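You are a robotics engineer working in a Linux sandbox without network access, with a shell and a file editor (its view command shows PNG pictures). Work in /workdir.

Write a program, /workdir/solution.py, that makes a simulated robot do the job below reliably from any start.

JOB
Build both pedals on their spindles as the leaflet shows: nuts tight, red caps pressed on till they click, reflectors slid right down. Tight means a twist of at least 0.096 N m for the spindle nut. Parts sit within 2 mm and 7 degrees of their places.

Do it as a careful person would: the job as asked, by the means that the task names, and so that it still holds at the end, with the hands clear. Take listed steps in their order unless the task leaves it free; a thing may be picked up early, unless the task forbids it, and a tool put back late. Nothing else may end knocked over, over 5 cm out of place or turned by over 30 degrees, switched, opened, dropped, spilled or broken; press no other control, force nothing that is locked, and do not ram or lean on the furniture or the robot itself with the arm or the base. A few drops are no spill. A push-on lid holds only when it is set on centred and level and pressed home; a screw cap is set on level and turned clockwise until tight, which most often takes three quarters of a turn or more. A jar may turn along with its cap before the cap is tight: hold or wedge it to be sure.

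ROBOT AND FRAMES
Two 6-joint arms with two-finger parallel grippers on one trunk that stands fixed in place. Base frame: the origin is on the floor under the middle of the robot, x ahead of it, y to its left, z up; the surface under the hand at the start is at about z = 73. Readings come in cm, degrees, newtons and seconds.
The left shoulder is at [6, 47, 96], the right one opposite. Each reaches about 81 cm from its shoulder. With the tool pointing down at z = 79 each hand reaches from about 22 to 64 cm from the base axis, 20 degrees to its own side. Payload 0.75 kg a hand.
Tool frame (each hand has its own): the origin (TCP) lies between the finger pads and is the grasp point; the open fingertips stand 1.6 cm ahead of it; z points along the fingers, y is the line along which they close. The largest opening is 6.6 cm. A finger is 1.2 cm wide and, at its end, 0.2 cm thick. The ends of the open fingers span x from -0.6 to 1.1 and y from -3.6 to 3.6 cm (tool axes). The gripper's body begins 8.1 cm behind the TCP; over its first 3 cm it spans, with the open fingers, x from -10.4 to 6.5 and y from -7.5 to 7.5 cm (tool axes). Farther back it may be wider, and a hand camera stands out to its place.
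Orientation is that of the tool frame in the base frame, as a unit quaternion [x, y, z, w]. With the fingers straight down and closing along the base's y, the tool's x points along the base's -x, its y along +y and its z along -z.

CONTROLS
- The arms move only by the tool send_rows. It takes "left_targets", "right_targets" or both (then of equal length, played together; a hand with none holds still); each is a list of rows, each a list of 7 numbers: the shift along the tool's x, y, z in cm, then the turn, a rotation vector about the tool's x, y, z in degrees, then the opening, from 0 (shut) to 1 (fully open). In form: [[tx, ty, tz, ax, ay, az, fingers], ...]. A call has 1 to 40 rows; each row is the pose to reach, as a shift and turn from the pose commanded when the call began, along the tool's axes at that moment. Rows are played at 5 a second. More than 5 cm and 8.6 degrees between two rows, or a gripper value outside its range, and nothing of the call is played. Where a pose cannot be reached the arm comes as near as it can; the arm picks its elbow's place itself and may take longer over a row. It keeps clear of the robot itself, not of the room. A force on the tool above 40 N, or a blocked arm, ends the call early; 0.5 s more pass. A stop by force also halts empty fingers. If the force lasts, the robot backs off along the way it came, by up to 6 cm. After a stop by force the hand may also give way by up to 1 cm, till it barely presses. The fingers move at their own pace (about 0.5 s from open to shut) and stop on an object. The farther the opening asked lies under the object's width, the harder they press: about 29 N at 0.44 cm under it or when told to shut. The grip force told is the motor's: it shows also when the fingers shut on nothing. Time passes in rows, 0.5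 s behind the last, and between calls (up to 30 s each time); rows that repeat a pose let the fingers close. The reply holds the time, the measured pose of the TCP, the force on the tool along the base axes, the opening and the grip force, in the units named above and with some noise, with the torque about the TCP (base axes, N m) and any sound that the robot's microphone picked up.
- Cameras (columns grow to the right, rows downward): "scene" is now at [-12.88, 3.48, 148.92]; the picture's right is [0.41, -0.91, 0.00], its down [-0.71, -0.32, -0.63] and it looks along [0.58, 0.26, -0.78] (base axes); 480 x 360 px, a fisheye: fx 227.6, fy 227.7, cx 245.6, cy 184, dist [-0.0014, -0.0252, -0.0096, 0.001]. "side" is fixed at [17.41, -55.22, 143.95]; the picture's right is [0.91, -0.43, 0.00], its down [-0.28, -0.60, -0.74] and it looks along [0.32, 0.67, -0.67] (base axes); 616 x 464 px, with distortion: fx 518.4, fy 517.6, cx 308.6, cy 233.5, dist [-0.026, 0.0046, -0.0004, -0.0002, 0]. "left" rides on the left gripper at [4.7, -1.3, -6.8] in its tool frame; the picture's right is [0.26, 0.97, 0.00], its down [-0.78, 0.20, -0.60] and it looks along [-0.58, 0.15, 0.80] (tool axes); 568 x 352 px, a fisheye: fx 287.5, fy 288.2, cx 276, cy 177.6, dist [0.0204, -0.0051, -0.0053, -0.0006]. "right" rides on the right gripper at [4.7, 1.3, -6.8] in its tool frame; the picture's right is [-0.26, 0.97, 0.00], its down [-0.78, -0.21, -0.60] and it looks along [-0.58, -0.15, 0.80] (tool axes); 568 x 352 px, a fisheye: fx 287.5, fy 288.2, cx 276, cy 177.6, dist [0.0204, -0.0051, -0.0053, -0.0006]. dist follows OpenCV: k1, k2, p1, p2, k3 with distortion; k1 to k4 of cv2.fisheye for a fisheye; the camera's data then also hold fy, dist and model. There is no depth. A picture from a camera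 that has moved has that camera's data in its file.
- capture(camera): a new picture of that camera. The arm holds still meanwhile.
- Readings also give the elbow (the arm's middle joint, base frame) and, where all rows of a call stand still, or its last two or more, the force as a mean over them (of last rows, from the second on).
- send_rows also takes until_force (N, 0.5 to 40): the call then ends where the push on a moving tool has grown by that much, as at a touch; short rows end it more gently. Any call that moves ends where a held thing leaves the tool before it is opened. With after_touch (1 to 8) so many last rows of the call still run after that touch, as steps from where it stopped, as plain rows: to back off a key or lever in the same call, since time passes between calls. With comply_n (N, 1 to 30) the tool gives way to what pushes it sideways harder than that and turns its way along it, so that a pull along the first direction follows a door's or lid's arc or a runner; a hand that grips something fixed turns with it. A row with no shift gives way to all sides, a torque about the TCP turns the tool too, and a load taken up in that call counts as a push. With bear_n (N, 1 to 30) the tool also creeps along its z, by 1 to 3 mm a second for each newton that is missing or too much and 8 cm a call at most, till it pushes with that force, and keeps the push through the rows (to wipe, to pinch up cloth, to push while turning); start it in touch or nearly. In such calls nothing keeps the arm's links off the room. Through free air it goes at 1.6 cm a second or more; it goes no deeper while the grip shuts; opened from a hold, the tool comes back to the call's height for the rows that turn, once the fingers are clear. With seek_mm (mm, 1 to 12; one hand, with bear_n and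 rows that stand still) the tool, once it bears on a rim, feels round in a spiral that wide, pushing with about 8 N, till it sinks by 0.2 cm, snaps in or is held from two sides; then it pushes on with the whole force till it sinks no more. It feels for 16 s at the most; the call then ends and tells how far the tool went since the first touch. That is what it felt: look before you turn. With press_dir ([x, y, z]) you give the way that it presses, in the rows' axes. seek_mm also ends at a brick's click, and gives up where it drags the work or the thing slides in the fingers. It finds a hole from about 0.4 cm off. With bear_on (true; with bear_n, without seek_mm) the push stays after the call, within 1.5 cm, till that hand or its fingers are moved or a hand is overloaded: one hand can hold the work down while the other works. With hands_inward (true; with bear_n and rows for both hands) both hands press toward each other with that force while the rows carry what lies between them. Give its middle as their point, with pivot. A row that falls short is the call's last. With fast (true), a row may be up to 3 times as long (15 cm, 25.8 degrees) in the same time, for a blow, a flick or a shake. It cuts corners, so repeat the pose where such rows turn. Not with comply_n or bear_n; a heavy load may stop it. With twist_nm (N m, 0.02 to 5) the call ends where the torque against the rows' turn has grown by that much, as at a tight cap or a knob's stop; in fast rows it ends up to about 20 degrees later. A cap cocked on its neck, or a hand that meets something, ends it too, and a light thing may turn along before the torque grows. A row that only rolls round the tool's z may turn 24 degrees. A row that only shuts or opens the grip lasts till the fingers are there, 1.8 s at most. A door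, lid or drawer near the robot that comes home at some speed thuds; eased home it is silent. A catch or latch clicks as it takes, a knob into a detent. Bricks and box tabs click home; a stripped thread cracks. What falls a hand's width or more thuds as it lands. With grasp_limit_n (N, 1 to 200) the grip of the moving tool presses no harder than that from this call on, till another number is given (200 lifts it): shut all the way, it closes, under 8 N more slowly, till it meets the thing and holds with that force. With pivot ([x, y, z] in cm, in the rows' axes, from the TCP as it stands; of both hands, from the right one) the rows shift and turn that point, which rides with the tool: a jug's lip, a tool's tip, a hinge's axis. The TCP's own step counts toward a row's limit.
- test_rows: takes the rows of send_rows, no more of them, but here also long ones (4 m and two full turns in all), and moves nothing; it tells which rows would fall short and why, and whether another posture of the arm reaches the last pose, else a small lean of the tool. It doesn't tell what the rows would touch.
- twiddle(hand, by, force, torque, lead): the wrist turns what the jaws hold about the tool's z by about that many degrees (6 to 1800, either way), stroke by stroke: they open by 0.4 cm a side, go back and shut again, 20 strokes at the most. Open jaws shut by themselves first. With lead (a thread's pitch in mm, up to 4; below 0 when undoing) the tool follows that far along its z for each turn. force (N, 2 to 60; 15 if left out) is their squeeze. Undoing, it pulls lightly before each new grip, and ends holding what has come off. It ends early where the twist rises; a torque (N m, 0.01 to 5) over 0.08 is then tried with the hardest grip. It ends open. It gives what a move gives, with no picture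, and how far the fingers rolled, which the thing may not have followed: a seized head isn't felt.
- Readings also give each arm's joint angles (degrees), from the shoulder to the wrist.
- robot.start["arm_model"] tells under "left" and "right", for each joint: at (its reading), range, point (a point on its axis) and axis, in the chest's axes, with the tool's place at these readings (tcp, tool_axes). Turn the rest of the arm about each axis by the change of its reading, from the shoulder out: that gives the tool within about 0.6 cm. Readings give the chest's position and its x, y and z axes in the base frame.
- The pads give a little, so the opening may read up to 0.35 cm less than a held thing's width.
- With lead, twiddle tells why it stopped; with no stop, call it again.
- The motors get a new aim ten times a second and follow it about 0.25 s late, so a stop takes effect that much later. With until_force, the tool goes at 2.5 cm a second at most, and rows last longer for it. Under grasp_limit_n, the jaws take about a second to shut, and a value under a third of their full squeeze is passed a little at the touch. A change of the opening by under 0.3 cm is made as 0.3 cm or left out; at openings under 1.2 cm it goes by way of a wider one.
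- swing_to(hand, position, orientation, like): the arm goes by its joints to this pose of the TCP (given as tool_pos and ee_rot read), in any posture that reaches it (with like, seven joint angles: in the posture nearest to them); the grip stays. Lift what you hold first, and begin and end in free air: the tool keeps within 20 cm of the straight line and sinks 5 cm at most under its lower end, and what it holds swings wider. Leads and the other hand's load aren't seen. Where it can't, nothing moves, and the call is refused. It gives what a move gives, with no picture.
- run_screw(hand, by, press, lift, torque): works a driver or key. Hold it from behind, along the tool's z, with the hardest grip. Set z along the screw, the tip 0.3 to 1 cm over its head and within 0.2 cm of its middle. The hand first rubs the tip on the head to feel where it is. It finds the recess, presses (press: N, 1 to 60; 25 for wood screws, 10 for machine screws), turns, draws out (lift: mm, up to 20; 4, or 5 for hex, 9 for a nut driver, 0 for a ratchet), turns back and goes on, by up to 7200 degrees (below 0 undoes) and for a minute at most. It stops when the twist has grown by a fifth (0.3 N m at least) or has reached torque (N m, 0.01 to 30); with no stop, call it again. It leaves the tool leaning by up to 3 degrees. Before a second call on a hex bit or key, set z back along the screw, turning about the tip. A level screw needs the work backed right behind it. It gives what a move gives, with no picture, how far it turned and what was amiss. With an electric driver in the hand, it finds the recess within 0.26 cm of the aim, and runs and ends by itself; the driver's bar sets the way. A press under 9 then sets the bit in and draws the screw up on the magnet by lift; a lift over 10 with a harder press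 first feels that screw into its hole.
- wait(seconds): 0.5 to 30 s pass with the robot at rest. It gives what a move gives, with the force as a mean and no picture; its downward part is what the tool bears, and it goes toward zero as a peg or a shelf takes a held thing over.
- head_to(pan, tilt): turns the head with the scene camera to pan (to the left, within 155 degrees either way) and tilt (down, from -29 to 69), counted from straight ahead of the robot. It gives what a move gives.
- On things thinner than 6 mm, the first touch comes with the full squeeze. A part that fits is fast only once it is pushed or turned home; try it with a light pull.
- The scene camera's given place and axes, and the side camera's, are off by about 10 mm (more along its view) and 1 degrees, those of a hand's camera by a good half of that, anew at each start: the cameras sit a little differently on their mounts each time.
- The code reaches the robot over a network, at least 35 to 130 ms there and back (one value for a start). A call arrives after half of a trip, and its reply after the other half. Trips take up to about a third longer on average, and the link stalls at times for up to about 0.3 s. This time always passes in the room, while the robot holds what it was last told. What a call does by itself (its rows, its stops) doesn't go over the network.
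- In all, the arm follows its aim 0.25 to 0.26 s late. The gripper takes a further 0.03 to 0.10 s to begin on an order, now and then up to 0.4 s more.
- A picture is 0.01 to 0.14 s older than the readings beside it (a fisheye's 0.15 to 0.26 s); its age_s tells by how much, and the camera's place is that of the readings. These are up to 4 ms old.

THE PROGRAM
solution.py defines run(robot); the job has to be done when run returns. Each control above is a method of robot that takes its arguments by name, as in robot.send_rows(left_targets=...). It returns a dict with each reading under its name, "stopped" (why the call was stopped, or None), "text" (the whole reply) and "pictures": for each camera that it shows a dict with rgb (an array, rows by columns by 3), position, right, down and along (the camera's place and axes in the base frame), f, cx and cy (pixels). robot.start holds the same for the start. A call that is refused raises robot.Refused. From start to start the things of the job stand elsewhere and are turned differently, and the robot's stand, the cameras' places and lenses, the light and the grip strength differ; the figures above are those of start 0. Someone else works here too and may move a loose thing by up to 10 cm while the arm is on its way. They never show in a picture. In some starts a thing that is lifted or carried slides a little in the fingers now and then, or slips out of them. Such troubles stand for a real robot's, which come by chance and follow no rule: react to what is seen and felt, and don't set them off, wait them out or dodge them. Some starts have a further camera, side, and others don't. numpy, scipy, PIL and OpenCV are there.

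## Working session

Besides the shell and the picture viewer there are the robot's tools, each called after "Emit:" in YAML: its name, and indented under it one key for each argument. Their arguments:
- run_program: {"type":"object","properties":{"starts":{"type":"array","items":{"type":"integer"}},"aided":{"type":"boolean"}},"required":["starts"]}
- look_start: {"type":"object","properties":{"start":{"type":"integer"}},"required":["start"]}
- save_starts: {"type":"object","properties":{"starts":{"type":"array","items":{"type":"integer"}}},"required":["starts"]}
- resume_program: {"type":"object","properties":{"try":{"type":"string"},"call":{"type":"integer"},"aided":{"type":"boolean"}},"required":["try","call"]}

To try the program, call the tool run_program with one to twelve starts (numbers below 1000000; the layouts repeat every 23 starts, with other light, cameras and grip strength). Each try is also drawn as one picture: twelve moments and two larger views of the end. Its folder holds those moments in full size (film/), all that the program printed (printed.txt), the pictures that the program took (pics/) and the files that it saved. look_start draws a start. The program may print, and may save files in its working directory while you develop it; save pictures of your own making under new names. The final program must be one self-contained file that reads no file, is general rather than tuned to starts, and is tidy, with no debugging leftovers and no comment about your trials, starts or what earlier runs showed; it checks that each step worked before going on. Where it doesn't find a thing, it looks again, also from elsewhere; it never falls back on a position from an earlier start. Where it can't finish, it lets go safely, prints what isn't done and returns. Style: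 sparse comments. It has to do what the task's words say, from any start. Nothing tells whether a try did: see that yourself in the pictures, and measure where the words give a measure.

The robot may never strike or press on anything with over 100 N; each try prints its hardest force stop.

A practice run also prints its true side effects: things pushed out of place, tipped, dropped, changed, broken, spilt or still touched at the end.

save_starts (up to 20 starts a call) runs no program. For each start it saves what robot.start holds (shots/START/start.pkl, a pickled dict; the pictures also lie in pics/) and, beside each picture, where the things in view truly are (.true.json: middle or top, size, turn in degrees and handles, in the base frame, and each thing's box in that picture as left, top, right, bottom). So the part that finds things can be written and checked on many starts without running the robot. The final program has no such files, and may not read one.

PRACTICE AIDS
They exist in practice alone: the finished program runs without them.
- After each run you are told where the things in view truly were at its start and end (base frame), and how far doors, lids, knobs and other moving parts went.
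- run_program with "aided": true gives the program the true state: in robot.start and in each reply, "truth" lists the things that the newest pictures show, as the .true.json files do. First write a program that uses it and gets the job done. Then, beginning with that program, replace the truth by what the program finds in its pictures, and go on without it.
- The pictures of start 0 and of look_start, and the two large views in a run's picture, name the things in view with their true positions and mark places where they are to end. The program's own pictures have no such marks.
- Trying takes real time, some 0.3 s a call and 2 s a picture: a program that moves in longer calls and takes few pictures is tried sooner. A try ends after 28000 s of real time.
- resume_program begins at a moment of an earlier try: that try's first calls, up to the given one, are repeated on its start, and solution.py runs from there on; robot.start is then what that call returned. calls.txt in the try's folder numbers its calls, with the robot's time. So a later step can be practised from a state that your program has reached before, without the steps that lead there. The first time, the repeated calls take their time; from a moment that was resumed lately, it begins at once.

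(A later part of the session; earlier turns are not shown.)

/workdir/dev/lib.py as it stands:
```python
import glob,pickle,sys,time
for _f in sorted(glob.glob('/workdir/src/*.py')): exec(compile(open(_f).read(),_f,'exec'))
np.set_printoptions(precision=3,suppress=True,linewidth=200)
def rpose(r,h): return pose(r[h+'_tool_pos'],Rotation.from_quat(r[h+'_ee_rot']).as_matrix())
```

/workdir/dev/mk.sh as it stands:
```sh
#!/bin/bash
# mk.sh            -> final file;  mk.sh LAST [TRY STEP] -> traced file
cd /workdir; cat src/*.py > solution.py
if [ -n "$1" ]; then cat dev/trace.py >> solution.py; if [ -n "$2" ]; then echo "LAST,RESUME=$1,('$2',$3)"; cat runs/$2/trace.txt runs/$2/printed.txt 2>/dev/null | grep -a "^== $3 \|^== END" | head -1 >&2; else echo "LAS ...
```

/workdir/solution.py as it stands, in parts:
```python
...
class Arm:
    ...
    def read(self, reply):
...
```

```bash
cd /workdir; cat dev/trace.py dev/fake.py dev/v.py dev/r.py dev/ed.py; ls runs | tail -20; df -h /workdir | tail -1
```

```text
# ---- practice only ----
import sys, pickle, time, os, traceback
np.set_printoptions(precision=2, suppress=True, linewidth=200)
_KIND={'pedal body':'body','pedal bearing':'bearing','spindle nut':'nut','dust cap':'cap','amber reflector':'reflector','pedal holder':'holder'}
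_HT={'body':7,'bearing':.6,'nut':.9,'cap':2.2,'reflector':5.6}
class Spy:
    def __init__(s,robot): s.r=robot; s.start=robot.start; s.Refused=robot.Refused; s.truth=robot.start.get('truth'); s.n=0; s.replies=[]; s.looks=[]
    def __getattr__(s,name):
        def f(**k):
            s.n+=1; r=getattr(s.r,name)(**k)
            if r.get('truth') is not None: s.truth=r['truth']
            extra=[l for l in r.get('text','').split('\n') if l and not l.startswith(('time','left_','right_','chest','head','stops so far')) and 'joints allow' not in l]
            if extra and name!='capture': print(s.n,'   #',name,[e[:110] for e in extra])
            s.replies.append((s.n,name,{**r,'pictures':{c:{a:b for a,b in p.items() if a!='rgb'} for c,p in (r.get('pictures') or {}).items()}}))
            return r
        return f
class _P(pickle.Pickler):
    def persistent_id(s,o):
        if isinstance(o,type) and globals().get(o.__name__) is o: return ('g',o.__name__)
        if isinstance(o,Spy): return ('robot',0)
        if isinstance(o,Model): return ('m',next(k for k,m in MODELS.items() if m is o))
class _U(pickle.Unpickler):
    def persistent_load(s,p): return globals()[p[1]] if p[0]=='g' else MODELS[p[1]] if p[0]=='m' else s.robot
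def _rel(job,t):
    M=inv(job.holder.pose)@t.pose
    return '%s%s t%s y%.0f'%(t.kind[:3],M[:3,3],(M[:2,2]/DEG).round(0) if M[2,2]>.9 else round(angle(M[:3,2],EZ)),heading(M[:,0]))
def _true(job,t):
    T=job.robot.truth or []; H=[x for x in T if x['name']=='pedal holder']; L=[x for x in T if _KIND.get(x['name'])==t.kind]
    if not L or t.kind=='holder': return ''
    c=apply(t.pose,(0,0,_HT[t.kind]/2)); x=min(L,key=lambda x:norm(x['centre']-c))
    if H: job.true_holder=pose(np.r_[H[0]['centre'][:2],74.2],rz(wrap(H[0]['yaw']+90,180)))
    d=apply(inv(job.holder.pose),c)-apply(inv(getattr(job,'true_holder',job.holder.pose)),x['centre'])
    return ' [err%s T%s z%.1f Y%.0f]'%(d.round(1),x['tilt'],x['foot_top_z'][0]-74.2,x['yaw'])
def _hook(cls,name,after=None,before=None):
    f=getattr(cls,name)
    def g(s,*a,**k):
        if before: print(s.robot.n,name,before(s,*a))
        r=f(s,*a,**k)
        if after: print(s.robot.n,' ',name,after(s,r,*a))
        return r
    setattr(cls,name,g)
def _look(s,v,arm):
    s.robot.looks.append((s.robot.n,arm.name,v.pose,arm.camera.state,arm.width,[(t.kind,t.pose) for t in s.things],[v.support.get(t) for t in s.things]))
    t=arm.held or getattr(s,'focus',None); sup=lambda t:'%.2f'%v.support[t] if t in v.support else '-'
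    return '%s b%s h%s '%(arm.name[0],sup(s.board),sup(s.holder))+('%s %s%s'%(sup(t),_rel(s,t),_true(s,t)) if t else '')+(' in%s'%t.state[:3,3] if arm.held else '')+''.join(' LOW:%s%.2f'%(x.kind,u) for x,u in v.support.items() if u<GOOD and x is not t)
def _focus(s,p): s.focus=p; return _rel(s,p)
_hook(Job,'look',_look)
_hook(Job,'calibrate',lambda s,r,arm:(r,unstep(inv(arm.lens)@arm.camera.state)))
_hook(Job,'recover',lambda s,r,v:[_rel(s,t)+_true(s,t) for t in s.loose() if t.kind not in STANDS]+['LOST '+t.kind for t in s.lost])
_hook(Job,'pick',None,lambda s,p,arm,M,f,o:(_focus(s,p),arm.name,'tilt %.0f az %.0f flip %d open %.1f'%(angle(M[:3,2],-EZ),heading(M[:,1])-90,M[2,0]>0,o)))
_hook(Job,'attach',lambda s,r,arm,p:arm.width)
_hook(Job,'sink',lambda s,r,arm,g,fl,o=(0,0):'%.2f off%s at%s F%s'%(r,np.array(o),(arm.held.at-g.at)[:2],arm.force))
_hook(Job,'approach',None,lambda s,arm,g,p,h,o:_focus(s,p))
_hook(Job,'take_holder',None,lambda s,*a:_focus(s,s.holder))
_hook(Job,'leave_holder',lambda s,r:(unstep(inv(s.home.pose)@s.holder.pose),[(x['centre'],x['yaw']) for x in s.robot.truth or [] if x['name']=='pedal holder']))
_hook(Job,'stroke',lambda s,r,arm,c:(r,arm.q[5].round(),arm.reply[arm.name+'_moment'],arm.width))
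_hook(Job,'lose',None,lambda s,t:t.kind)
_n=Arm.nudge
_play=play; _MOVES=[]
def play(commands,**o):
    before={a:(a.q,a.command,a.lead) for a in commands}
    try: _play(commands,**o)
    finally:
        for a in commands: _MOVES.append((a.robot.n,a.name,*before[a],np.array(commands[a]),a.q,sys._getframe(1).f_code.co_name,sys._getframe(2).f_code.co_name,np.r_[a.force,a.reply[a.name+'_moment']]))
def _nudge(s,M,point,load=None):
    _n(s,M,point,load)
    if load is not None and not s.held: print(s.robot.n,'    push',(apply(s.pose,point)-apply(M,point))[:2],'z %.2f'%(apply(s.pose,point)[2]-74.2),s.force)
Arm.nudge=_nudge
import builtins
def print(*a):
    with open('trace.txt','a') as f: builtins.print(*a,file=f)
    if str(a[0]).startswith(('Trouble','== F','== C','== E')): builtins.print(*a)
def run(robot):
    start=robot.start; robot=Spy(robot); first=0
    if RESUME:
        u=_U(open(f'/workdir/runs/{RESUME[0]}/ck{RESUME[1]}.pkl','rb')); u.robot=robot; job,robot.n=u.load(); first=RESUME[1]
    else: job=Job(robot)
    steps=job.steps()+[('pushing back',job.push_holder_back),('withdraw',job.withdraw)]
    try:
        for i,st in enumerate(steps):
            if i<first or i>=LAST: continue
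            with open(f'ck{i}.pkl','wb') as f: _P(f).dump((job,robot.n))
            print('==',i,st[0],'call',robot.n,'cpu %.0f'%time.process_time())
            if not job.attempt(*st[1:]): raise Failed('')
        with open(f'ck{min(LAST,len(steps))}.pkl','wb') as f: _P(f).dump((job,robot.n))
        print('== END call',robot.n,'cpu %.0f'%time.process_time())
    except Failed as e: print('== FAILED',st[0],e)
    except Exception: print('== CRASH',traceback.format_exc())
    finally: pickle.dump(_MOVES,open('moves.pkl','wb')); pickle.dump((robot.looks,robot.replies,{**start,'pictures':{c:dict(p) for c,p in start['pictures'].items()}}),open('log.pkl','wb'))
# kinematic dry run of the planner on the saved layouts
from pm import *
import lib, json
from layouts import things as truth_of
class R:
    class Refused(Exception): pass
def fplay(commands,**o):
    for arm,C in commands.items():
        C=np.array(C); prev=arm.command; N[0]+=1+len(C)//40
        for c in C:
            x=unstep(inv(arm.fk(prev))@arm.fk(c)); assert norm(x[:3])<5 and (norm(x[3:])<8.6 or norm(x[:5])<.01 and abs(x[5])<24),x; prev=c
        old=arm.q; arm.command=C[-1]; arm.q=C[-1].copy(); arm.pose=arm.tool(arm.q)
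        if arm.opening>0: arm.width=arm.opening
        elif arm.width>0: arm.width=JOB[0].expect
        if 'twist_nm' in o: arm.q[5]=0; arm.command[5]=0; arm.pose=arm.tool(arm.q); arm.reply={arm.name+'_moment':[0,0,1]}; raise Stopped('twist')
lib.play=fplay; lib.LEAD=np.zeros((2,6)); lib.LEAD_LIMITS=(lib.LEAD,lib.LEAD); N=[0,0]; JOB=[0]
class V:
    support=property(lambda s:{t:1 for t in JOB[0].things})
class F(Job):
    expect=1.84
    def look(s,arm): N[1]+=1; return V()
    def lose(s,t): pass
    def recover(s,v): pass
    def press(s,part,side,*a):
        arm=s.arm_of(side); s.approach(arm,s.from_above(arm,side,range(0,360,15),pose(-FINGERTIP*EX)),part,11.5,1); part.state[2,3]=SEAT[part.kind]
    def screw(s,nut,side): s.expect=1.66; nut.state[2,3]=9.8; Job.screw(s,nut,side)
    def line_up(s,*a): s.expect=2.4; Job.line_up(s,*a)
    def pick(s,part,arm,M,frame,op):
        s.expect=breadth(part.kind,inv(M)@frame)-.1; LOG.append('%s%s%d%s%s'%(part.kind[:2],arm.name[0].upper(),angle(M[:3,2],-EZ)+.5,'f' if M[2,0]>.01 else '','' if op-s.expect>1.5 else '!')+'/%.0f'%effort(arm,M)); Job.pick(s,part,arm,M,frame,op); s.expect=1.84
    def set_down(s,arm,g): p=arm.held; Job.set_down(s,arm,g); LOG[-1]+='>(%.0f,%.0f,t%.0f)'%(*p.at[:2],angle(p.axis,EZ))
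    def insert(s,arm,*a): g=Job.insert(s,arm,*a); LOG[-1]+=':%.0f'%effort(arm,arm.pose); return g
    def route(s,arm,goal):
        legs=Job.route(s,arm,goal); th=[t for t in s.scene(arm) if t is not arm.held]
        r=min(hand_room(arm.tool(q),arm.width,th,arm.held) for q in [legs[0][-1]]+arm.between(legs[0][-1],legs[1][-1],2))
        if r<1.25: LOG.append('[room %.1f]'%r)
        return legs
def layout(s):
    T=truth_of(s); y0=np.mean([t['centre'][1] for t in T if t['name']=='pedal bearing']); r=R(); r.start=pickle.load(open(f'/workdir/shots/{s}/start.pkl','rb'))
    b=JOB[0]=F(r); b.board=b.new('board',None,pose((58.5,y0,74.2)),np.ones(6)); b.surroundings=Thing('surroundings',np.eye(4),b.board); b.holder=b.new('holder',b.board,np.eye(4),np.ones(6))
    for t in T:
        if t['name'] in KIND: b.new(KIND[t['name']],b.board,inv(b.board.pose)@tpose(t),np.ones(6))
    for a in b.arms: a.command=a.q; a.follow([a.joints(station(a,*PARK))])
    return b
if __name__=='__main__':
  for s in map(int,sys.argv[1:]) if sys.argv[1:] else range(23):
    LOG=[]; N[:]=0,0; t0=time.time(); b=layout(s)
    try:
        for st in b.steps()[2:]: st[1](*st[2:])
    except Failed as e: LOG.append(f'FAILED {st[0]}: {e}')
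    print(s,'%ds'%(time.time()-t0),N,' '.join(LOG),flush=True)
# v.py TRY call[:kind[:radius]] ...   overlays of the estimate on the program's pictures
from pm import *
def load(t):
    looks,replies,start=pickle.load(open(f'/workdir/runs/{t}/log.pkl','rb')); files=sorted((f for f in glob.glob(f'/workdir/runs/{t}/pics/*.png') if not f.split('/')[-1].startswith('000')),key=lambda f:int(f.split('/')[-1].split('_')[0]))
    caps=[r for r in replies if r[1]=='capture']; files=files[len(files)-len(caps):]
    return looks,replies,start,{r[0]:(f,r[2]) for r,f in zip(caps,files)}
def view(L,n):
    l=min(L[0],key=lambda l:abs(l[0]-n)); f,r=L[3][l[0]]; v=View({**r['pictures'][l[1]],'rgb':cv2.imread(f)[...,::-1]}); v.pose=l[2]; v.hidden=finger_mask(v,l[3],l[4]); v.truth=r.get('truth')
    return v,[Thing(k,M) for k,M in l[5]],l
if __name__=='__main__':
    L=load(sys.argv[1]); ims=[]
    for a in sys.argv[2:]:
        a=a.split(':'); v,T,l=view(L,int(a[0])); raw=a[-1]=='raw'
        if len(a)>1 and a[1]!='raw':
            r=int(a[2]) if len(a)>2 and a[2]!='raw' else 70; t=min((t for t in T if t.kind.startswith(a[1])),key=lambda t:norm(t.middle-v.pose[:3,3])); im=wire(v,[] if raw else T,around(v,t.middle,r),210/r)
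        else:
            im=wire(v,[] if raw else T,(0,0,568,352),1); im[cv2.morphologyEx(v.hidden.astype(np.uint8),cv2.MORPH_GRADIENT,np.ones((2,2)))>0]=(255,0,255)
        cv2.putText(im,str(l[0]),(3,14),0,.5,(255,255,255)); ims.append(im)
    sheet(ims,1300//max(i.shape[1] for i in ims))
# r.py TRY a b [hand] -> readings
import sys,pickle,numpy as np
sys.path.insert(0,'/workdir/dev')

np.set_printoptions(precision=2,suppress=True,linewidth=200)
looks,replies,start=pickle.load(open(f'/workdir/runs/{sys.argv[1]}/log.pkl','rb'))
for n,name,r in replies:
    if int(sys.argv[2])<=n<=int(sys.argv[3]) and 'time' in r:
        print(n,name[:5],r['time'],*[f"| {h[0]} {r[h+'_tool_pos']} F{r[h+'_force']} w{r[h+'_width']} g{r[h+'_grip_force']}"+(f" q{r[h+'_joint angles']}" if len(sys.argv)>5 else '') for h in ('left','right') if len(sys.argv)<5 or h[0] in sys.argv[4]])
import glob
def F(k): return glob.glob(f'/workdir/src/{k}_*.py')[0] if len(k)==1 else '/workdir/'+k
def sub(k,a,b,n=1):
    s=open(F(k)).read(); assert a in s,(k,a); open(F(k),'w').write(s.replace(a,b,n))
def cut(k,a,b,new):
    s=open(F(k)).read(); i=s.index(a); j=s.index(b,i); open(F(k),'w').write(s[:i]+new+s[j:])
041_start17
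041_start18
041_start2
041_start20
041_start22
041_start4
041_start5
041_start7
041_start9
042_start9
043_start13
043_start9
044_start9
045_start0
045_start18
045_start2
045_start20
045_start4
045_start7
046_start0
/dev/vda        252G  3.3G   78G   5% /
```

```bash
cd /workdir/dev; export OMP_NUM_THREADS=1; ./mk.sh 99; python -c "import ast;ast.parse(open('/workdir/solution.py').read())"; cat pm.py | head -30
```

```text
from lib import *
KIND={'pedal body':'body','pedal bearing':'bearing','spindle nut':'nut','dust cap':'cap','amber reflector':'reflector'}
HT={'body':7,'bearing':.6,'nut':.9,'cap':2.2,'reflector':5.6}
S41=(0,2,4,5,7,9,12,14,17,18,20,22)
def load41(s): return pickle.load(open(f'/workdir/runs/041_start{s}/log.pkl','rb'))
class Stub:
    def __init__(s,start): s.start=start
def tpose(t):
    k=KIND[t['name']]; R=rz(t['yaw']) if t['tilt']<3 else rx(180) if t['tilt']>170 else ry(-t['tilt'])
    M=pose(np.array(t['centre'])-R[:,2]*HT[k]/2,R)
    if t['tilt']<3: M[2,3]=t['foot_top_z'][0]
    return M
def draw(v,ms,s=1):
    im=v.rgb[...,::-1].astype(np.uint8).copy(); im[cv2.morphologyEx(v.hidden.astype(np.uint8),cv2.MORPH_GRADIENT,np.ones((2,2)))>0]=(255,0,255)
    im=cv2.resize(im,None,fx=s,fy=s,interpolation=cv2.INTER_CUBIC)
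    for m in ms:
        uv=v.project(apply(m.thing.pose,m.points)); e=np.full(len(uv),9.); e[m.found]=np.abs(m.misses)
        for p,a in zip(uv,e): cv2.circle(im,(int((p[0]+.5)*s),int((p[1]+.5)*s)),1,(0,255,0) if a<1.2 else (255,0,0) if a>8 else (0,0,255),-1)
    return im
def sheet(ims,cols,fn='/tmp/a.png'):
    H=max(i.shape[0] for i in ims);W=max(i.shape[1] for i in ims); M=np.zeros(((len(ims)+cols-1)//cols*H,cols*W,3),np.uint8)
    for k,i in enumerate(ims): M[k//cols*H:k//cols*H+i.shape[0],k%cols*W:k%cols*W+i.shape[1]]=i
    cv2.imwrite(fn,M)
def wire(v,things,box_,s,gam=.7):
    x0,y0,x1,y1=box_; im=(255*(v.rgb[y0:y1,x0:x1,::-1]/255.)**gam).astype(np.uint8); im=cv2.resize(im,None,fx=s,fy=s,interpolation=cv2.INTER_CUBIC)
    for t in things:
        eye=v.pose[:3,3]; P=apply(t.pose,t.model.edge_points(apply(inv(t.pose),eye))[0])
        if not len(P): continue
        d,_,_=cast(things,eye,unit(P-eye))
        for p in (v.project(P[d>norm(P-eye)-.1])+.5-[x0,y0])*s:
```

Emit:
run_program:
  starts: [0,18,3,11,14,19]
  aided: true

```text
start 0: the program ran to its end; ended at 1945 s after 1303 calls; force stops 1, the hardest at 40 N; side effects: none; picture: runs/047_start0/film.png
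truly, at the start (base frame, cm): pedal body middle [65.6, 16.8, 77.7], turned 28.0 degrees; pedal bearing middle [55.5, 16.0, 75.3], turned -90.0 degrees; amber reflector middle [54.5, 24.0, 77.0], turned -90.0 degrees; amber reflector middle [54.5, 29.5, 77.0], turned -90.0 degrees; pedal body middle [64.7, -15.7, 77.7], turned 19.0 degrees; pedal bearing middle [55.5, -17.0, 75.3], turned -90.0 degrees; amber reflector middle [54.5, -25.0, 77.0], turned -90.0 degrees; amber reflector middle [54.5, -30.5, 77.0], turned -90.0 degrees; spindle nut middle [42.9, 14.9, 74.6], turned 28.0 degrees; dust cap middle [36.8, 20.6, 74.1], turned -153.0 degrees; spindle nut middle [47.0, -17.0, 74.6], turned -90.0 degrees; dust cap middle [41.9, -23.9, 75.3], turned -177.0 degrees; blue nipple driver middle [36.2, 49.0, 79.6], turned -90.0 degrees; rim plug middle [25.3, 47.6, 75.2], turned -90.0 degrees; driver holder middle [36.0, 49.0, 75.3], turned -90.0 degrees; rim plug middle [21.7, 47.6, 75.2], turned -90.0 degrees
truly, at the end (base frame, cm): pedal body middle [58.7, 5.7, 80.3], turned -90.0 degrees; pedal bearing middle [58.7, 5.7, 83.7], turned -102.0 degrees; amber reflector middle [58.6, 9.6, 80.3], turned -90.0 degrees; amber reflector middle [58.6, 1.8, 80.3], turned -90.0 degrees; pedal body middle [58.8, -6.8, 80.3], turned 90.0 degrees; pedal bearing middle [58.8, -6.7, 83.7], turned -112.0 degrees; amber reflector middle [58.7, -10.6, 80.3], turned -90.0 degrees; amber reflector middle [58.7, -2.9, 80.3], turned -90.0 degrees; spindle nut middle [58.7, 5.7, 84.4], turned -13.0 degrees; dust cap middle [58.7, 5.7, 84.3], turned -16.0 degrees; spindle nut middle [58.8, -6.7, 84.4], turned -123.0 degrees; dust cap middle [58.8, -6.8, 84.3], turned 5.0 degrees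; blue nipple driver middle [36.2, 49.0, 79.6], turned -90.0 degrees; driver holder middle [36.0, 49.0, 75.3], turned -90.0 degrees; plug rack middle [23.5, 53.0, 74.1], turned -90.0 degrees; front wheel middle [35.5, 74.5, 93.0], turned -90.0 degrees
== END call 1303 cpu 43

start 18: the program ran to its end; ended at 1988 s after 1323 calls; force stops 1, the hardest at 40 N; side effects: none; picture: runs/047_start18/film.png
truly, at the start (base frame, cm): pedal body middle [64.4, 22.7, 77.7], turned 98.0 degrees; pedal bearing middle [55.5, 21.0, 75.3], turned -90.0 degrees; amber reflector middle [54.5, 29.0, 77.0], turned -90.0 degrees; amber reflector middle [54.5, 34.5, 77.0], turned -90.0 degrees; pedal body middle [69.9, 7.9, 77.7], turned -76.0 degrees; pedal bearing middle [55.5, -12.0, 75.3], turned -90.0 degrees; amber reflector middle [54.5, -20.0, 77.0], turned -90.0 degrees; amber reflector middle [54.5, -25.5, 77.0], turned -90.0 degrees; spindle nut middle [36.4, 15.3, 73.4], turned -110.0 degrees; dust cap middle [43.1, 27.1, 75.3], turned -169.0 degrees; spindle nut middle [46.4, -15.4, 74.6], turned 113.0 degrees; dust cap middle [39.5, -17.6, 74.1], turned 146.0 degrees; blue nipple driver middle [36.2, 54.0, 79.6], turned -90.0 degrees; driver holder middle [36.0, 54.0, 75.3], turned -90.0 degrees; pedal parts board middle [56.5, 4.5, 74.7], turned -90.0 degrees; pedal holder middle [58.5, 4.5, 79.6], turned -90.0 degrees
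truly, at the end (base frame, cm): pedal body middle [58.6, 10.5, 80.3], turned 88.0 degrees; pedal bearing middle [58.6, 10.5, 83.7], turned -153.0 degrees; amber reflector middle [58.7, 14.4, 80.3], turned -92.0 degrees; amber reflector middle [58.5, 6.6, 80.3], turned -92.0 degrees; pedal body middle [58.4, -1.8, 80.3], turned -91.0 degrees; pedal bearing middle [58.4, -1.9, 83.7], turned -81.0 degrees; amber reflector middle [58.3, -5.7, 80.3], turned -91.0 degrees; amber reflector middle [58.5, 2.1, 80.3], turned -92.0 degrees; spindle nut middle [58.6, 10.5, 84.4], turned 122.0 degrees; dust cap middle [58.6, 10.5, 84.3], turned 42.0 degrees; spindle nut middle [58.4, -1.9, 84.4], turned 120.0 degrees; dust cap middle [58.4, -1.8, 84.3], turned 180.0 degrees; blue nipple driver middle [36.2, 54.0, 79.6], turned -90.0 degrees; rim plug middle [25.3, 52.6, 75.2], turned -90.0 degrees; rim plug middle [21.7, 52.6, 75.2], turned -90.0 degrees; driver holder middle [36.0, 54.0, 75.3], turned -90.0 degrees
Trouble: the grip on a cap is not right
== END call 1323 cpu 40

start 3: the program ran to its end; ended at 1237 s after 914 calls; force stops 2, the hardest at 40 N; side effects: none; picture: runs/047_start3/film.png
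truly, at the start (base frame, cm): pedal body middle [68.2, 16.2, 77.7], turned 100.0 degrees; pedal bearing middle [55.5, 21.0, 75.3], turned -90.0 degrees; amber reflector middle [54.5, 29.0, 77.0], turned -90.0 degrees; amber reflector middle [54.5, 34.5, 77.0], turned -90.0 degrees; pedal body middle [59.5, -12.4, 77.7], turned -89.0 degrees; pedal bearing middle [55.5, -12.0, 75.3], turned -90.0 degrees; amber reflector middle [54.5, -20.0, 77.0], turned -90.0 degrees; amber reflector middle [54.5, -25.5, 77.0], turned -90.0 degrees; spindle nut middle [32.8, 19.2, 73.4], turned 166.0 degrees; dust cap middle [38.3, 25.4, 74.1], turned -161.0 degrees; spindle nut middle [47.4, -15.5, 74.6], turned 136.0 degrees; dust cap middle [46.5, -20.0, 75.3], turned -90.0 degrees; pedal parts board middle [56.5, 4.5, 74.7], turned -90.0 degrees; pedal holder middle [58.5, 4.5, 79.6], turned -90.0 degrees; blue nipple driver middle [36.2, 54.0, 79.6], turned -90.0 degrees; driver holder middle [36.0, 54.0, 75.3], turned -90.0 degrees
truly, at the end (base frame, cm): pedal body middle [44.7, 6.1, 80.3], turned 89.0 degrees; pedal bearing middle [44.7, 6.1, 83.7], turned -141.0 degrees; amber reflector middle [53.5, 28.6, 77.0], turned -90.0 degrees; amber reflector middle [53.5, 34.1, 77.0], turned -90.0 degrees; pedal body middle [44.5, -6.3, 80.3], turned -91.0 degrees; pedal bearing middle [44.7, -6.0, 84.9], turned -103.0 degrees; amber reflector middle [53.4, -20.4, 77.0], turned -90.0 degrees; amber reflector middle [53.4, -25.9, 77.0], turned -90.0 degrees; spindle nut middle [32.8, 19.2, 73.4], turned 166.0 degrees; dust cap middle [38.3, 25.4, 74.1], turned -161.0 degrees; spindle nut middle [46.4, -15.9, 74.6], turned 136.0 degrees; dust cap middle [45.5, -20.4,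 75.3], turned -90.0 degrees; pedal holder middle [44.6, -0.1, 79.6], turned -91.0 degrees; pedal parts board middle [55.4, 4.1, 74.7], turned -90.0 degrees; blue nipple driver middle [36.2, 54.0, 79.6], turned -90.0 degrees; rim plug middle [25.3, 52.6, 75.2], turned -90.0 degrees
Trouble: a body does not go down
Trouble: a bearing does not go home
Trouble: a bearing does not go home
Trouble: a bearing does not go home
Trouble: a bearing does not go home
Trouble: a bearing does not go home
Trouble: a bearing does not go home
Trouble: a bearing does not go home
== FAILED the right bearing

start 11: the program ran to its end; ended at 2862 s after 2099 calls; force stops 1, the hardest at 40 N; side effects: none; picture: runs/047_start11/film.png
truly, at the start (base frame, cm): pedal body middle [64.0, 19.9, 77.7], turned 22.0 degrees; pedal bearing middle [55.5, 21.0, 75.3], turned -90.0 degrees; amber reflector middle [54.5, 29.0, 77.0], turned -90.0 degrees; amber reflector middle [54.5, 34.5, 77.0], turned -90.0 degrees; pedal body middle [67.8, -9.7, 77.7], turned 165.0 degrees; pedal bearing middle [55.5, -12.0, 75.3], turned -90.0 degrees; amber reflector middle [54.5, -20.0, 77.0], turned -90.0 degrees; amber reflector middle [54.5, -25.5, 77.0], turned -90.0 degrees; spindle nut middle [35.0, 15.2, 73.4], turned 33.0 degrees; dust cap middle [48.8, 24.8, 75.3], turned 12.0 degrees; spindle nut middle [34.6, -11.1, 73.4], turned 33.0 degrees; dust cap middle [42.8, -19.3, 75.3], turned 28.0 degrees; blue nipple driver middle [36.2, 54.0, 79.6], turned -90.0 degrees; driver holder middle [36.0, 54.0, 75.3], turned -90.0 degrees; rim plug middle [25.3, 52.6, 75.2], turned -90.0 degrees; rim plug middle [21.7, 52.6, 75.2], turned -90.0 degrees
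truly, at the end (base frame, cm): pedal body middle [45.1, 6.8, 80.3], turned -91.0 degrees; pedal bearing middle [45.1, 6.9, 83.7], turned -71.0 degrees; amber reflector middle [53.7, 28.7, 77.0], turned -90.0 degrees; amber reflector middle [53.7, 34.2, 77.0], turned -90.0 degrees; pedal body middle [44.9, -5.6, 80.3], turned 100.0 degrees; pedal bearing middle [45.4, -5.5, 84.7], turned -78.0 degrees; amber reflector middle [53.7, -20.3, 77.0], turned -90.0 degrees; amber reflector middle [53.7, -25.8, 77.0], turned -90.0 degrees; spindle nut middle [45.1, 6.8, 84.4], turned -93.0 degrees; dust cap middle [48.0, 24.5, 75.3], turned 12.0 degrees; spindle nut middle [35.5, -26.6, 73.4], turned -19.0 degrees; dust cap middle [42.0, -19.6, 75.3], turned 28.0 degrees; pedal holder middle [45.0, 0.6, 79.6], turned -91.0 degrees; blue nipple driver middle [36.2, 54.0, 79.6], turned -90.0 degrees; driver holder middle [36.0, 54.0, 75.3], turned -90.0 degrees; pedal parts board middle [55.6, 4.2, 74.7], turned -90.0 degrees
Trouble: a bearing does not go down
Trouble: stopped in row 4 (right hand): the held thing left the tool; the commanded pose is now the measured one
Trouble: a bearing does not go home
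Trouble: a nut does not go down
Trouble: a nut does not go down
Trouble: a nut does not go down
Trouble: a nut does not go down
Trouble: a nut does not go down
Trouble: a nut does not go down
Trouble: a nut does not go down
== FAILED the right nut

start 14: the program ran to its end; ended at 1896 s after 1296 calls; force stops 0; side effects: none; picture: runs/047_start14/film.png
truly, at the start (base frame, cm): pedal body middle [60.4, 16.3, 77.7], turned 100.0 degrees; pedal bearing middle [55.5, 11.0, 75.3], turned -90.0 degrees; amber reflector middle [54.5, 19.0, 77.0], turned -90.0 degrees; amber reflector middle [54.5, 24.5, 77.0], turned -90.0 degrees; pedal body middle [55.2, -26.4, 77.7], turned -174.0 degrees; pedal bearing middle [55.5, -22.0, 75.3], turned -90.0 degrees; amber reflector middle [54.5, -30.0, 77.0], turned -90.0 degrees; amber reflector middle [54.5, -35.5, 77.0], turned -90.0 degrees; spindle nut middle [48.6, 11.1, 74.6], turned -7.0 degrees; dust cap middle [36.5, 14.1, 74.1], turned 97.0 degrees; spindle nut middle [42.6, -21.5, 74.6], turned -100.0 degrees; dust cap middle [38.4, -24.8, 74.1], turned -9.0 degrees; blue nipple driver middle [36.2, 44.0, 79.6], turned -90.0 degrees; rim plug middle [25.3, 42.6, 75.2], turned -90.0 degrees; rim plug middle [21.7, 42.6, 75.2], turned -90.0 degrees; driver holder middle [36.0, 44.0, 75.3], turned -90.0 degrees
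truly, at the end (base frame, cm): pedal body middle [58.5, 0.9, 80.3], turned 89.0 degrees; pedal bearing middle [58.5, 0.9, 83.7], turned -95.0 degrees; amber reflector middle [58.5, 4.8, 80.3], turned -91.0 degrees; amber reflector middle [58.4, -3.0, 80.3], turned -91.0 degrees; pedal body middle [58.4, -11.5, 80.3], turned -90.0 degrees; pedal bearing middle [58.4, -11.5, 83.7], turned -14.0 degrees; amber reflector middle [58.3, -15.3, 80.3], turned -90.0 degrees; amber reflector middle [58.3, -7.5, 80.3], turned 90.0 degrees; spindle nut middle [58.5, 0.9, 84.4], turned 32.0 degrees; dust cap middle [58.5, 0.9, 84.3], turned -23.0 degrees; spindle nut middle [58.3, -11.5, 84.4], turned 122.0 degrees; dust cap middle [58.4, -11.5, 84.3], turned -129.0 degrees; blue nipple driver middle [36.2, 44.0, 79.6], turned -90.0 degrees; driver holder middle [36.0, 44.0, 75.3], turned -90.0 degrees; plug rack middle [23.5, 48.0, 74.1], turned -90.0 degrees; front wheel middle [35.5, 69.5, 93.0], turned -90.0 degrees
Trouble: a nut has been moved
== END call 1296 cpu 45

start 19: the program ran to its end; ended at 1898 s after 1227 calls; force stops 1, the hardest at 40 N; side effects: none; picture: runs/047_start19/film.png
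truly, at the start (base frame, cm): pedal body middle [68.6, 23.2, 77.7], turned -113.0 degrees; pedal bearing middle [55.5, 21.0, 75.3], turned -90.0 degrees; amber reflector middle [54.5, 29.0, 77.0], turned -90.0 degrees; amber reflector middle [54.5, 34.5, 77.0], turned -90.0 degrees; pedal body middle [62.8, -17.7, 77.7], turned -19.0 degrees; pedal bearing middle [55.5, -12.0, 75.3], turned -90.0 degrees; amber reflector middle [54.5, -20.0, 77.0], turned -90.0 degrees; amber reflector middle [54.5, -25.5, 77.0], turned -90.0 degrees; spindle nut middle [35.7, 25.7, 73.4], turned -98.0 degrees; dust cap middle [35.8, 23.2, 74.1], turned -92.0 degrees; spindle nut middle [39.8, -13.5, 73.4], turned 139.0 degrees; dust cap middle [45.5, -18.2, 75.3], turned 76.0 degrees; blue nipple driver middle [36.2, 54.0, 79.6], turned -90.0 degrees; driver holder middle [36.0, 54.0, 75.3], turned -90.0 degrees; rim plug middle [25.3, 52.6, 75.2], turned -90.0 degrees; rim plug middle [21.7, 52.6, 75.2], turned -90.0 degrees
truly, at the end (base frame, cm): pedal body middle [58.5, 10.5, 80.3], turned -91.0 degrees; pedal bearing middle [58.4, 10.5, 83.7], turned -110.0 degrees; amber reflector middle [58.5, 14.4, 80.3], turned -91.0 degrees; amber reflector middle [58.4, 6.6, 80.3], turned -91.0 degrees; pedal body middle [58.4, -1.9, 80.3], turned 89.0 degrees; pedal bearing middle [58.4, -1.9, 83.7], turned -111.0 degrees; amber reflector middle [58.3, -5.7, 80.3], turned -91.0 degrees; amber reflector middle [58.5, 2.0, 80.3], turned -91.0 degrees; dust cap middle [58.5, 10.5, 84.3], turned 139.0 degrees; spindle nut middle [58.4, -1.9, 84.4], turned -138.0 degrees; dust cap middle [58.4, -1.9, 84.3], turned -94.0 degrees; blue nipple driver middle [36.2, 54.0, 79.6], turned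 -90.0 degrees; driver holder middle [36.0, 54.0, 75.3], turned -90.0 degrees; rim plug middle [25.3, 56.2, 75.2], turned -90.0 degrees; rim plug middle [25.3, 59.8, 75.2], turned -90.0 degrees; plug rack middle [23.5, 58.0, 74.1], turned -90.0 degrees
== END call 1227 cpu 43
```

```bash
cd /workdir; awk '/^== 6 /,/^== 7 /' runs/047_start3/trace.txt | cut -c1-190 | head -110
```

```text
== 6 the right bearing call 703 cpu 22
703 pick ('bea[ 10.07 -12.16   0.8 ] t[0. 0.] y91', 'right', 'tilt 15 az -130 flip 1 open 3.7')
710   look r b1.00 h0.50 1.00 bea[ 10.07 -12.16   0.8 ] t[0. 0.] y91 [err[-0. -0. -0.] T0 z0.8 Y-90]
713   look r b1.00 h0.44 1.00 bea[ 10.08 -12.16   0.79] t[0. 0.] y91 [err[-0. -0. -0.] T0 z0.8 Y-90]
719   look r b- h0.44 1.00 bea[ 10.08 -12.16   0.79] t[0. 0.] y91 [err[-0. -0. -0.] T0 z0.8 Y-90]
722   attach 1.78
725   look r b1.00 h0.44 0.92 bea[ 10.06 -12.2    3.07] t[-0.  0.] y91 [err[ 0.  -0.1 -0.1] T0 z3.2 Y-90] in[-0.18 -0.    1.67]
731   look r b0.87 h0.97 0.80 bea[-0.14 -6.12 11.76] t[ 0. -0.] y70 [err[-0.  -0.  -0.1] T1 z11.8 Y-111] in[-0.19 -0.01  1.68]
737   look r b0.84 h0.96 0.77 bea[-0.06 -6.16 11.37] t[ 0. -0.] y69 [err[-0.1 -0.1 -0.1] T1 z11.5 Y-112] in[-0.2  -0.01  1.69]
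740   look r b0.80 h0.98 0.78 bea[ 0.03 -6.05 11.07] t[ 0. -0.] y69 [err[-0.1 -0.1 -0.1] T1 z11.2 Y-112] in[-0.2  -0.01  1.69]
745   sink 0.13 off[0 0] at[0.09 0.06] F[-3.5 -4.   0.7]
749   look r b0.85 h0.91 0.10 bea[ 0.  -6.2 10.6] t[ 0. -0.] y70 [err[-0.2 -0.2  0.2] T51 z9.6 Y-102]
749 approach bea[ 0.  -6.2 10.6] t[ 0. -0.] y70
754   look r b0.95 h1.00 0.13 bea[ 0.  -6.2 10.6] t[ 0. -0.] y70 [err[-0.2 -0.2  0.2] T51 z9.6 Y-102]
757   look r b0.89 h1.00 0.13 bea[ 0.  -6.2 10.6] t[ 0. -0.] y70 [err[-0.2 -0.2  0.2] T51 z9.6 Y-102]
763     push [0.06 0.09] z 11.49 [-9.2 -9.8  3.6]
764     push [0.05 0.06] z 11.44 [12.8 12.5  3.6]
765     push [ 0.02 -0.04] z 11.44 [ -9.8 -10.5   8.1]
766     push [-0.   -0.02] z 11.41 [4.  3.2 3.5]
767     push [ 0.04 -0.03] z 11.41 [-8.  -8.7 17. ]
768     push [ 0.04 -0.04] z 11.42 [-5.  -5.  18.8]
769     push [ 0.04 -0.05] z 11.41 [-6.8 -9.2 20.4]
770     push [ 0.04 -0.06] z 11.42 [-2.8 -3.6 26.4]
771    # send_rows ['stopped in row 3 (right hand): the force on the tool passed its limit at 40 N (the readings are from after the']
775   look r b0.89 h1.00 0.11 bea[ 0.   -6.2  10.82] t[ 0. -0.] y70 [err[-0.2 -0.3  0.4] T52 z9.6 Y-101]
Trouble: a bearing does not go home
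777 approach bea[ 0.   -6.2  10.82] t[ 0. -0.] y70
779   look r b0.91 h0.96 0.14 bea[ 0.   -6.2  10.82] t[ 0. -0.] y70 [err[-0.2 -0.3  0.4] T52 z9.6 Y-101]
782   look r b0.93 h1.00 0.09 bea[ 0.   -6.2  10.82] t[ 0. -0.] y70 [err[-0.2 -0.3  0.4] T52 z9.6 Y-101]
783     push [-0.02  0.01] z 11.76 [ 6.   7.8 -0.5]
784     push [-0.01 -0.01] z 11.69 [12.6 12.8  1.4]
785     push [ 0.01 -0.  ] z 11.71 [ 3.4  3.8 -0.9]
786     push [-0.08 -0.05] z 11.43 [-1.  -0.8 -1. ]
787     push [0.02 0.02] z 11.40 [-11.3 -10.5   5.9]
788     push [ 0.02 -0.  ] z 11.37 [ 6.3  5.5 15.2]
789     push [0.04 0.01] z 11.38 [-6.3 -7.4 15. ]
790     push [ 0.04 -0.  ] z 11.38 [-4.7 -4.7 18.1]
791     push [ 0.05 -0.02] z 11.36 [ 7.2  8.  28.8]
792     push [ 0.04 -0.02] z 11.39 [-2.1 -4.6 25.6]
793     push [ 0.05 -0.04] z 11.40 [-3.1 -3.4 31.4]
796   look r b0.91 h1.00 0.12 bea[ 0.   -6.2  10.79] t[ 0. -0.] y70 [err[-0.2 -0.3  0.4] T52 z9.6 Y-102]
Trouble: a bearing does not go home
798 approach bea[ 0.   -6.2  10.79] t[ 0. -0.] y70
800   look r b0.89 h1.00 0.11 bea[ 0.   -6.2  10.79] t[ 0. -0.] y70 [err[-0.2 -0.3  0.4] T52 z9.6 Y-102]
803   look r b0.88 h1.00 0.08 bea[ 0.   -6.2  10.79] t[ 0. -0.] y70 [err[-0.2 -0.3  0.4] T52 z9.6 Y-102]
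808     push [0.08 0.06] z 11.58 [ 0.  -0.5  2.6]
809     push [-0.01 -0.05] z 11.41 [-10.6 -11.7   0. ]
810     push [ 0.01 -0.02] z 11.36 [ 1.7  1.5 -1.4]
811     push [0.07 0.07] z 11.40 [-0.5 -1.5  4.6]
812     push [0.06 0.07] z 11.36 [-8.5 -9.   5.3]
813     push [0.04 0.01] z 11.37 [3.4 4.1 3.4]
814     push [-0.06 -0.07] z 11.34 [-0.7 -1.  16. ]
815     push [-0.02 -0.06] z 11.32 [-5.8 -5.3 19.5]
816     push [-0.02 -0.07] z 11.31 [-1.  -0.9 25.2]
817     push [-0.02 -0.08] z 11.32 [ 6.3  4.6 33.4]
818    # send_rows ['stopped in row 3 (right hand): the force on the tool passed its limit at 40 N (the readings are from after the']
822   look r b0.91 h1.00 0.16 bea[ 0.   -6.2  10.72] t[ 0. -0.] y70 [err[-0.2 -0.3  0.3] T52 z9.6 Y-101]
Trouble: a bearing does not go home
824 approach bea[ 0.   -6.2  10.72] t[ 0. -0.] y70
826   look r b0.92 h1.00 0.14 bea[ 0.   -6.2  10.72] t[ 0. -0.] y70 [err[-0.2 -0.3  0.3] T52 z9.6 Y-101]
829   look r b0.89 h1.00 0.10 bea[ 0.   -6.2  10.72] t[ 0. -0.] y70 [err[-0.2 -0.3  0.3] T52 z9.6 Y-101]
832     push [0.03 0.01] z 11.44 [1.  0.5 2.9]
833     push [0.05 0.04] z 11.41 [1.8 1.8 5.5]
834     push [0.05 0.02] z 11.36 [ 3.2  2.6 10.2]
835     push [0.03 0.03] z 11.35 [6.7 8.5 3.2]
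836     push [ 0.01 -0.01] z 11.35 [-5.1 -5.8 12.2]
837     push [ 0.03 -0.02] z 11.34 [-7.1 -6.4 15.3]
838     push [ 0.01 -0.04] z 11.35 [ 7.8  7.4 25.4]
839     push [ 0.02 -0.04] z 11.34 [ 7.7  6.5 31.1]
840     push [ 0.02 -0.05] z 11.36 [ 2.9  2.5 31.5]
841     push [ 0.03 -0.05] z 11.37 [-8.2 -9.3 27.7]
844   look r b0.92 h1.00 0.14 bea[ 0.   -6.2  10.77] t[ 0. -0.] y70 [err[-0.2 -0.3  0.4] T51 z9.6 Y-101]
Trouble: a bearing does not go home
846 approach bea[ 0.   -6.2  10.77] t[ 0. -0.] y70
850   look r b0.91 h1.00 0.11 bea[ 0.   -6.2  10.77] t[ 0. -0.] y70 [err[-0.2 -0.3  0.4] T51 z9.6 Y-101]
853   look r b0.93 h1.00 0.13 bea[ 0.   -6.2  10.77] t[ 0. -0.] y70 [err[-0.2 -0.3  0.4] T51 z9.6 Y-101]
854     push [-0.02 -0.  ] z 11.46 [13.4 14.   0.6]
855     push [0.03 0.12] z 11.48 [-7.6 -7.2  2. ]
856     push [0.03 0.04] z 11.39 [-9.  -9.   4.9]
857     push [-0.    0.04] z 11.37 [12.  12.5  3.2]
858     push [-0.02 -0.03] z 11.40 [ 3.9  4.4 14.6]
859     push [-0.   -0.02] z 11.37 [ 2.6  1.9 18. ]
860     push [-0.   -0.03] z 11.37 [ 5.3  4.7 24.2]
861     push [ 0.02 -0.04] z 11.38 [ 5.   3.6 28.4]
862     push [ 0.01 -0.05] z 11.38 [10.1  9.1 34. ]
863     push [ 0.01 -0.06] z 11.39 [-6.8 -8.3 26.4]
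866   look r b0.89 h1.00 0.11 bea[ 0.   -6.2  10.79] t[ 0. -0.] y70 [err[-0.2 -0.3  0.4] T51 z9.6 Y-102]
Trouble: a bearing does not go home
868 approach bea[ 0.   -6.2  10.79] t[ 0. -0.] y70
872   look r b0.93 h1.00 0.12 bea[ 0.   -6.2  10.79] t[ 0. -0.] y70 [err[-0.2 -0.3  0.4] T51 z9.6 Y-102]
875   look r b0.89 h1.00 0.11 bea[ 0.   -6.2  10.79] t[ 0. -0.] y70 [err[-0.2 -0.3  0.4] T51 z9.6 Y-102]
877     push [-0.02  0.01] z 11.42 [-10.9 -11.5  -0.7]
878     push [-0.06 -0.04] z 11.46 [-4.9 -4.7 -3.3]
879     push [0.03 0.03] z 11.38 [2.4 3.9 8.6]
880     push [0.05 0.02] z 11.37 [0.3 0.7 8.6]
881     push [0.05 0.01] z 11.35 [ 5.5  4.1 14.7]
882     push [0.05 0.01] z 11.34 [ 8.7  7.5 20.3]
883     push [0.07 0.  ] z 11.33 [ 9.6  8.3 23.8]
884     push [0.07 0.01] z 11.35 [-6.1 -7.6 19.7]
885     push [ 0.07 -0.  ] z 11.33 [ 0.1 -1.7 28.3]
886     push [ 0.06 -0.02] z 11.35 [-5.3 -5.8 26.8]
889   look r b0.92 h0.96 0.14 bea[ 0.   -6.2  10.75] t[ 0. -0.] y70 [err[-0.2 -0.3  0.4] T50 z9.6 Y-102]
Trouble: a bearing does not go home
891 approach bea[ 0.   -6.2  10.75] t[ 0. -0.] y70
896   look r b0.90 h1.00 0.15 bea[ 0.   -6.2  10.75] t[ 0. -0.] y70 [err[-0.2 -0.3  0.4] T50 z9.6 Y-102]
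899   look r b0.92 h1.00 0.07 bea[ 0.   -6.2  10.75] t[ 0. -0.] y70 [err[-0.2 -0.3  0.4] T50 z9.6 Y-102]
901     push [0.03 0.03] z 11.52 [-0.3 -0.8  2.3]
902     push [0.03 0.03] z 11.41 [0.2 0.5 6.7]
903     push [0.02 0.02] z 11.39 [4.6 4.5 9. ]
904     push [0.04 0.02] z 11.37 [ 8.2  8.4 16.3]
```

```bash
cd /workdir; awk '/^== 6 /,/^== 7 /' runs/047_start11/trace.txt | cut -c1-170 | grep -v "    push" | head -90; cd dev; python v.py 047_start3 737:bea 740:bea 749:bea:50 757:bea:50:raw 740:bea:50:raw 775:bea:50:raw
```

```text
== 6 the right bearing call 653 cpu 22
653 pick ('bea[  9.99 -12.59   0.8 ] t[-0.  0.] y91', 'right', 'tilt 15 az -160 flip 1 open 3.7')
660   look r b0.91 h0.56 0.91 bea[  9.99 -12.6    0.8 ] t[-0.  0.] y91 [err[ 0.1  0.1 -0. ] T0 z0.8 Y-90]
663   look r b1.00 h0.35 0.84 bea[  9.99 -12.6    0.8 ] t[-0.  0.] y91 [err[ 0.1  0.1 -0. ] T0 z0.8 Y-90] LOW:holder0.35
668   look r b- h0.45 0.82 bea[ 10.   -12.6    0.79] t[-0.  0.] y91 [err[ 0.1  0.1 -0. ] T0 z0.8 Y-90]
671   attach 1.76
674   look r b0.81 h0.45 0.54 bea[ 10.07 -12.6    3.05] t[0. 0.] y91 [err[0.1 0.1 0.1] T0 z3.0 Y-89] in[-0.12 -0.    1.66]
679   look r b0.88 h0.82 0.88 bea[-0.07 -6.28 11.62] t[-0. -0.] y100 [err[ 0.   0.  -0.1] T0 z11.7 Y-80] in[-0.15 -0.    1.72] LOW:reflector0.37
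683   look r b0.82 h0.79 0.76 bea[ 0.03 -6.13 11.28] t[-0.  0.] y100 [err[-0.1 -0.  -0. ] T0 z11.3 Y-80] in[-0.16 -0.    1.74] LOW:reflector0.37
688   look r b0.81 h0.89 0.87 bea[ 0.1  -6.18 11.01] t[-0.  0.] y100 [err[-0.   0.  -0.1] T1 z11.1 Y-80] in[-0.17 -0.    1.76] LOW:reflector0.42
692   sink 0.07 off[0 0] at[ 0.11 -0.13] F[-5.6 -6.3  2.5]
696   look r b0.89 h0.81 0.84 bea[ 0.14 -6.31  9.54] t[ 1. -1.] y100 [err[-0.1 -0.  -1. ] T39 z9.8 Y-86] LOW:reflector0.38
696 approach bea[ 0.14 -6.31  9.54] t[ 1. -1.] y100
700   look r b0.91 h0.94 0.04 bea[ 0.15 -6.31  9.54] t[ 1. -1.] y100 [err[-0.1 -0.  -1. ] T39 z9.8 Y-86]
703   look r b0.94 h0.88 0.04 bea[ 0.14 -6.31  9.54] t[ 1. -1.] y100 [err[-0.1  0.1 -0.9] T50 z9.5 Y-99]
704    # send_rows ['stopped in row 4 (right hand): the held thing left the tool; the commanded pose is now the measured one']
Trouble: stopped in row 4 (right hand): the held thing left the tool; the commanded pose is now the measured one
707 approach bea[ 0.14 -6.31  9.54] t[ 1. -1.] y100
713   look r b0.93 h0.89 0.03 bea[ 0.14 -6.31  9.54] t[ 1. -1.] y100 [err[-0.1  0.2 -0.9] T51 z9.5 Y-100]
716   look r b0.94 h0.91 0.13 bea[ 0.14 -6.31  9.54] t[ 1. -1.] y100 [err[-0.1  0.2 -0.9] T52 z9.5 Y-100]
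725    # send_rows ['stopped in row 7 (right hand): the held thing left the tool; the commanded pose is now the measured one']
729   look r b0.94 h0.98 0.04 bea[ 0.14 -6.31  9.96] t[ 0. -0.] y100 [err[-0.1  0.2 -0.4] T56 z9.4 Y-103]
Trouble: a bearing does not go home
731 approach bea[ 0.14 -6.31  9.96] t[ 0. -0.] y100
734   look r b0.94 h0.95 0.04 bea[ 0.14 -6.31  9.96] t[ 0. -0.] y100 [err[-0.1  0.2 -0.4] T56 z9.4 Y-103]
737   look r b0.96 h0.94 0.02 bea[ 0.14 -6.31  9.96] t[ 0. -0.] y100 [err[-0.1  0.2 -0.4] T56 z9.4 Y-103]
751   look r b0.93 h0.97 0.06 bea[ 0.14 -6.31  9.2 ] t[ 0. -0.] y100 [err[-0.2  0.3 -0.9] T78 z9.1 Y-127]
== 7 the left nut call 751 cpu 25
```

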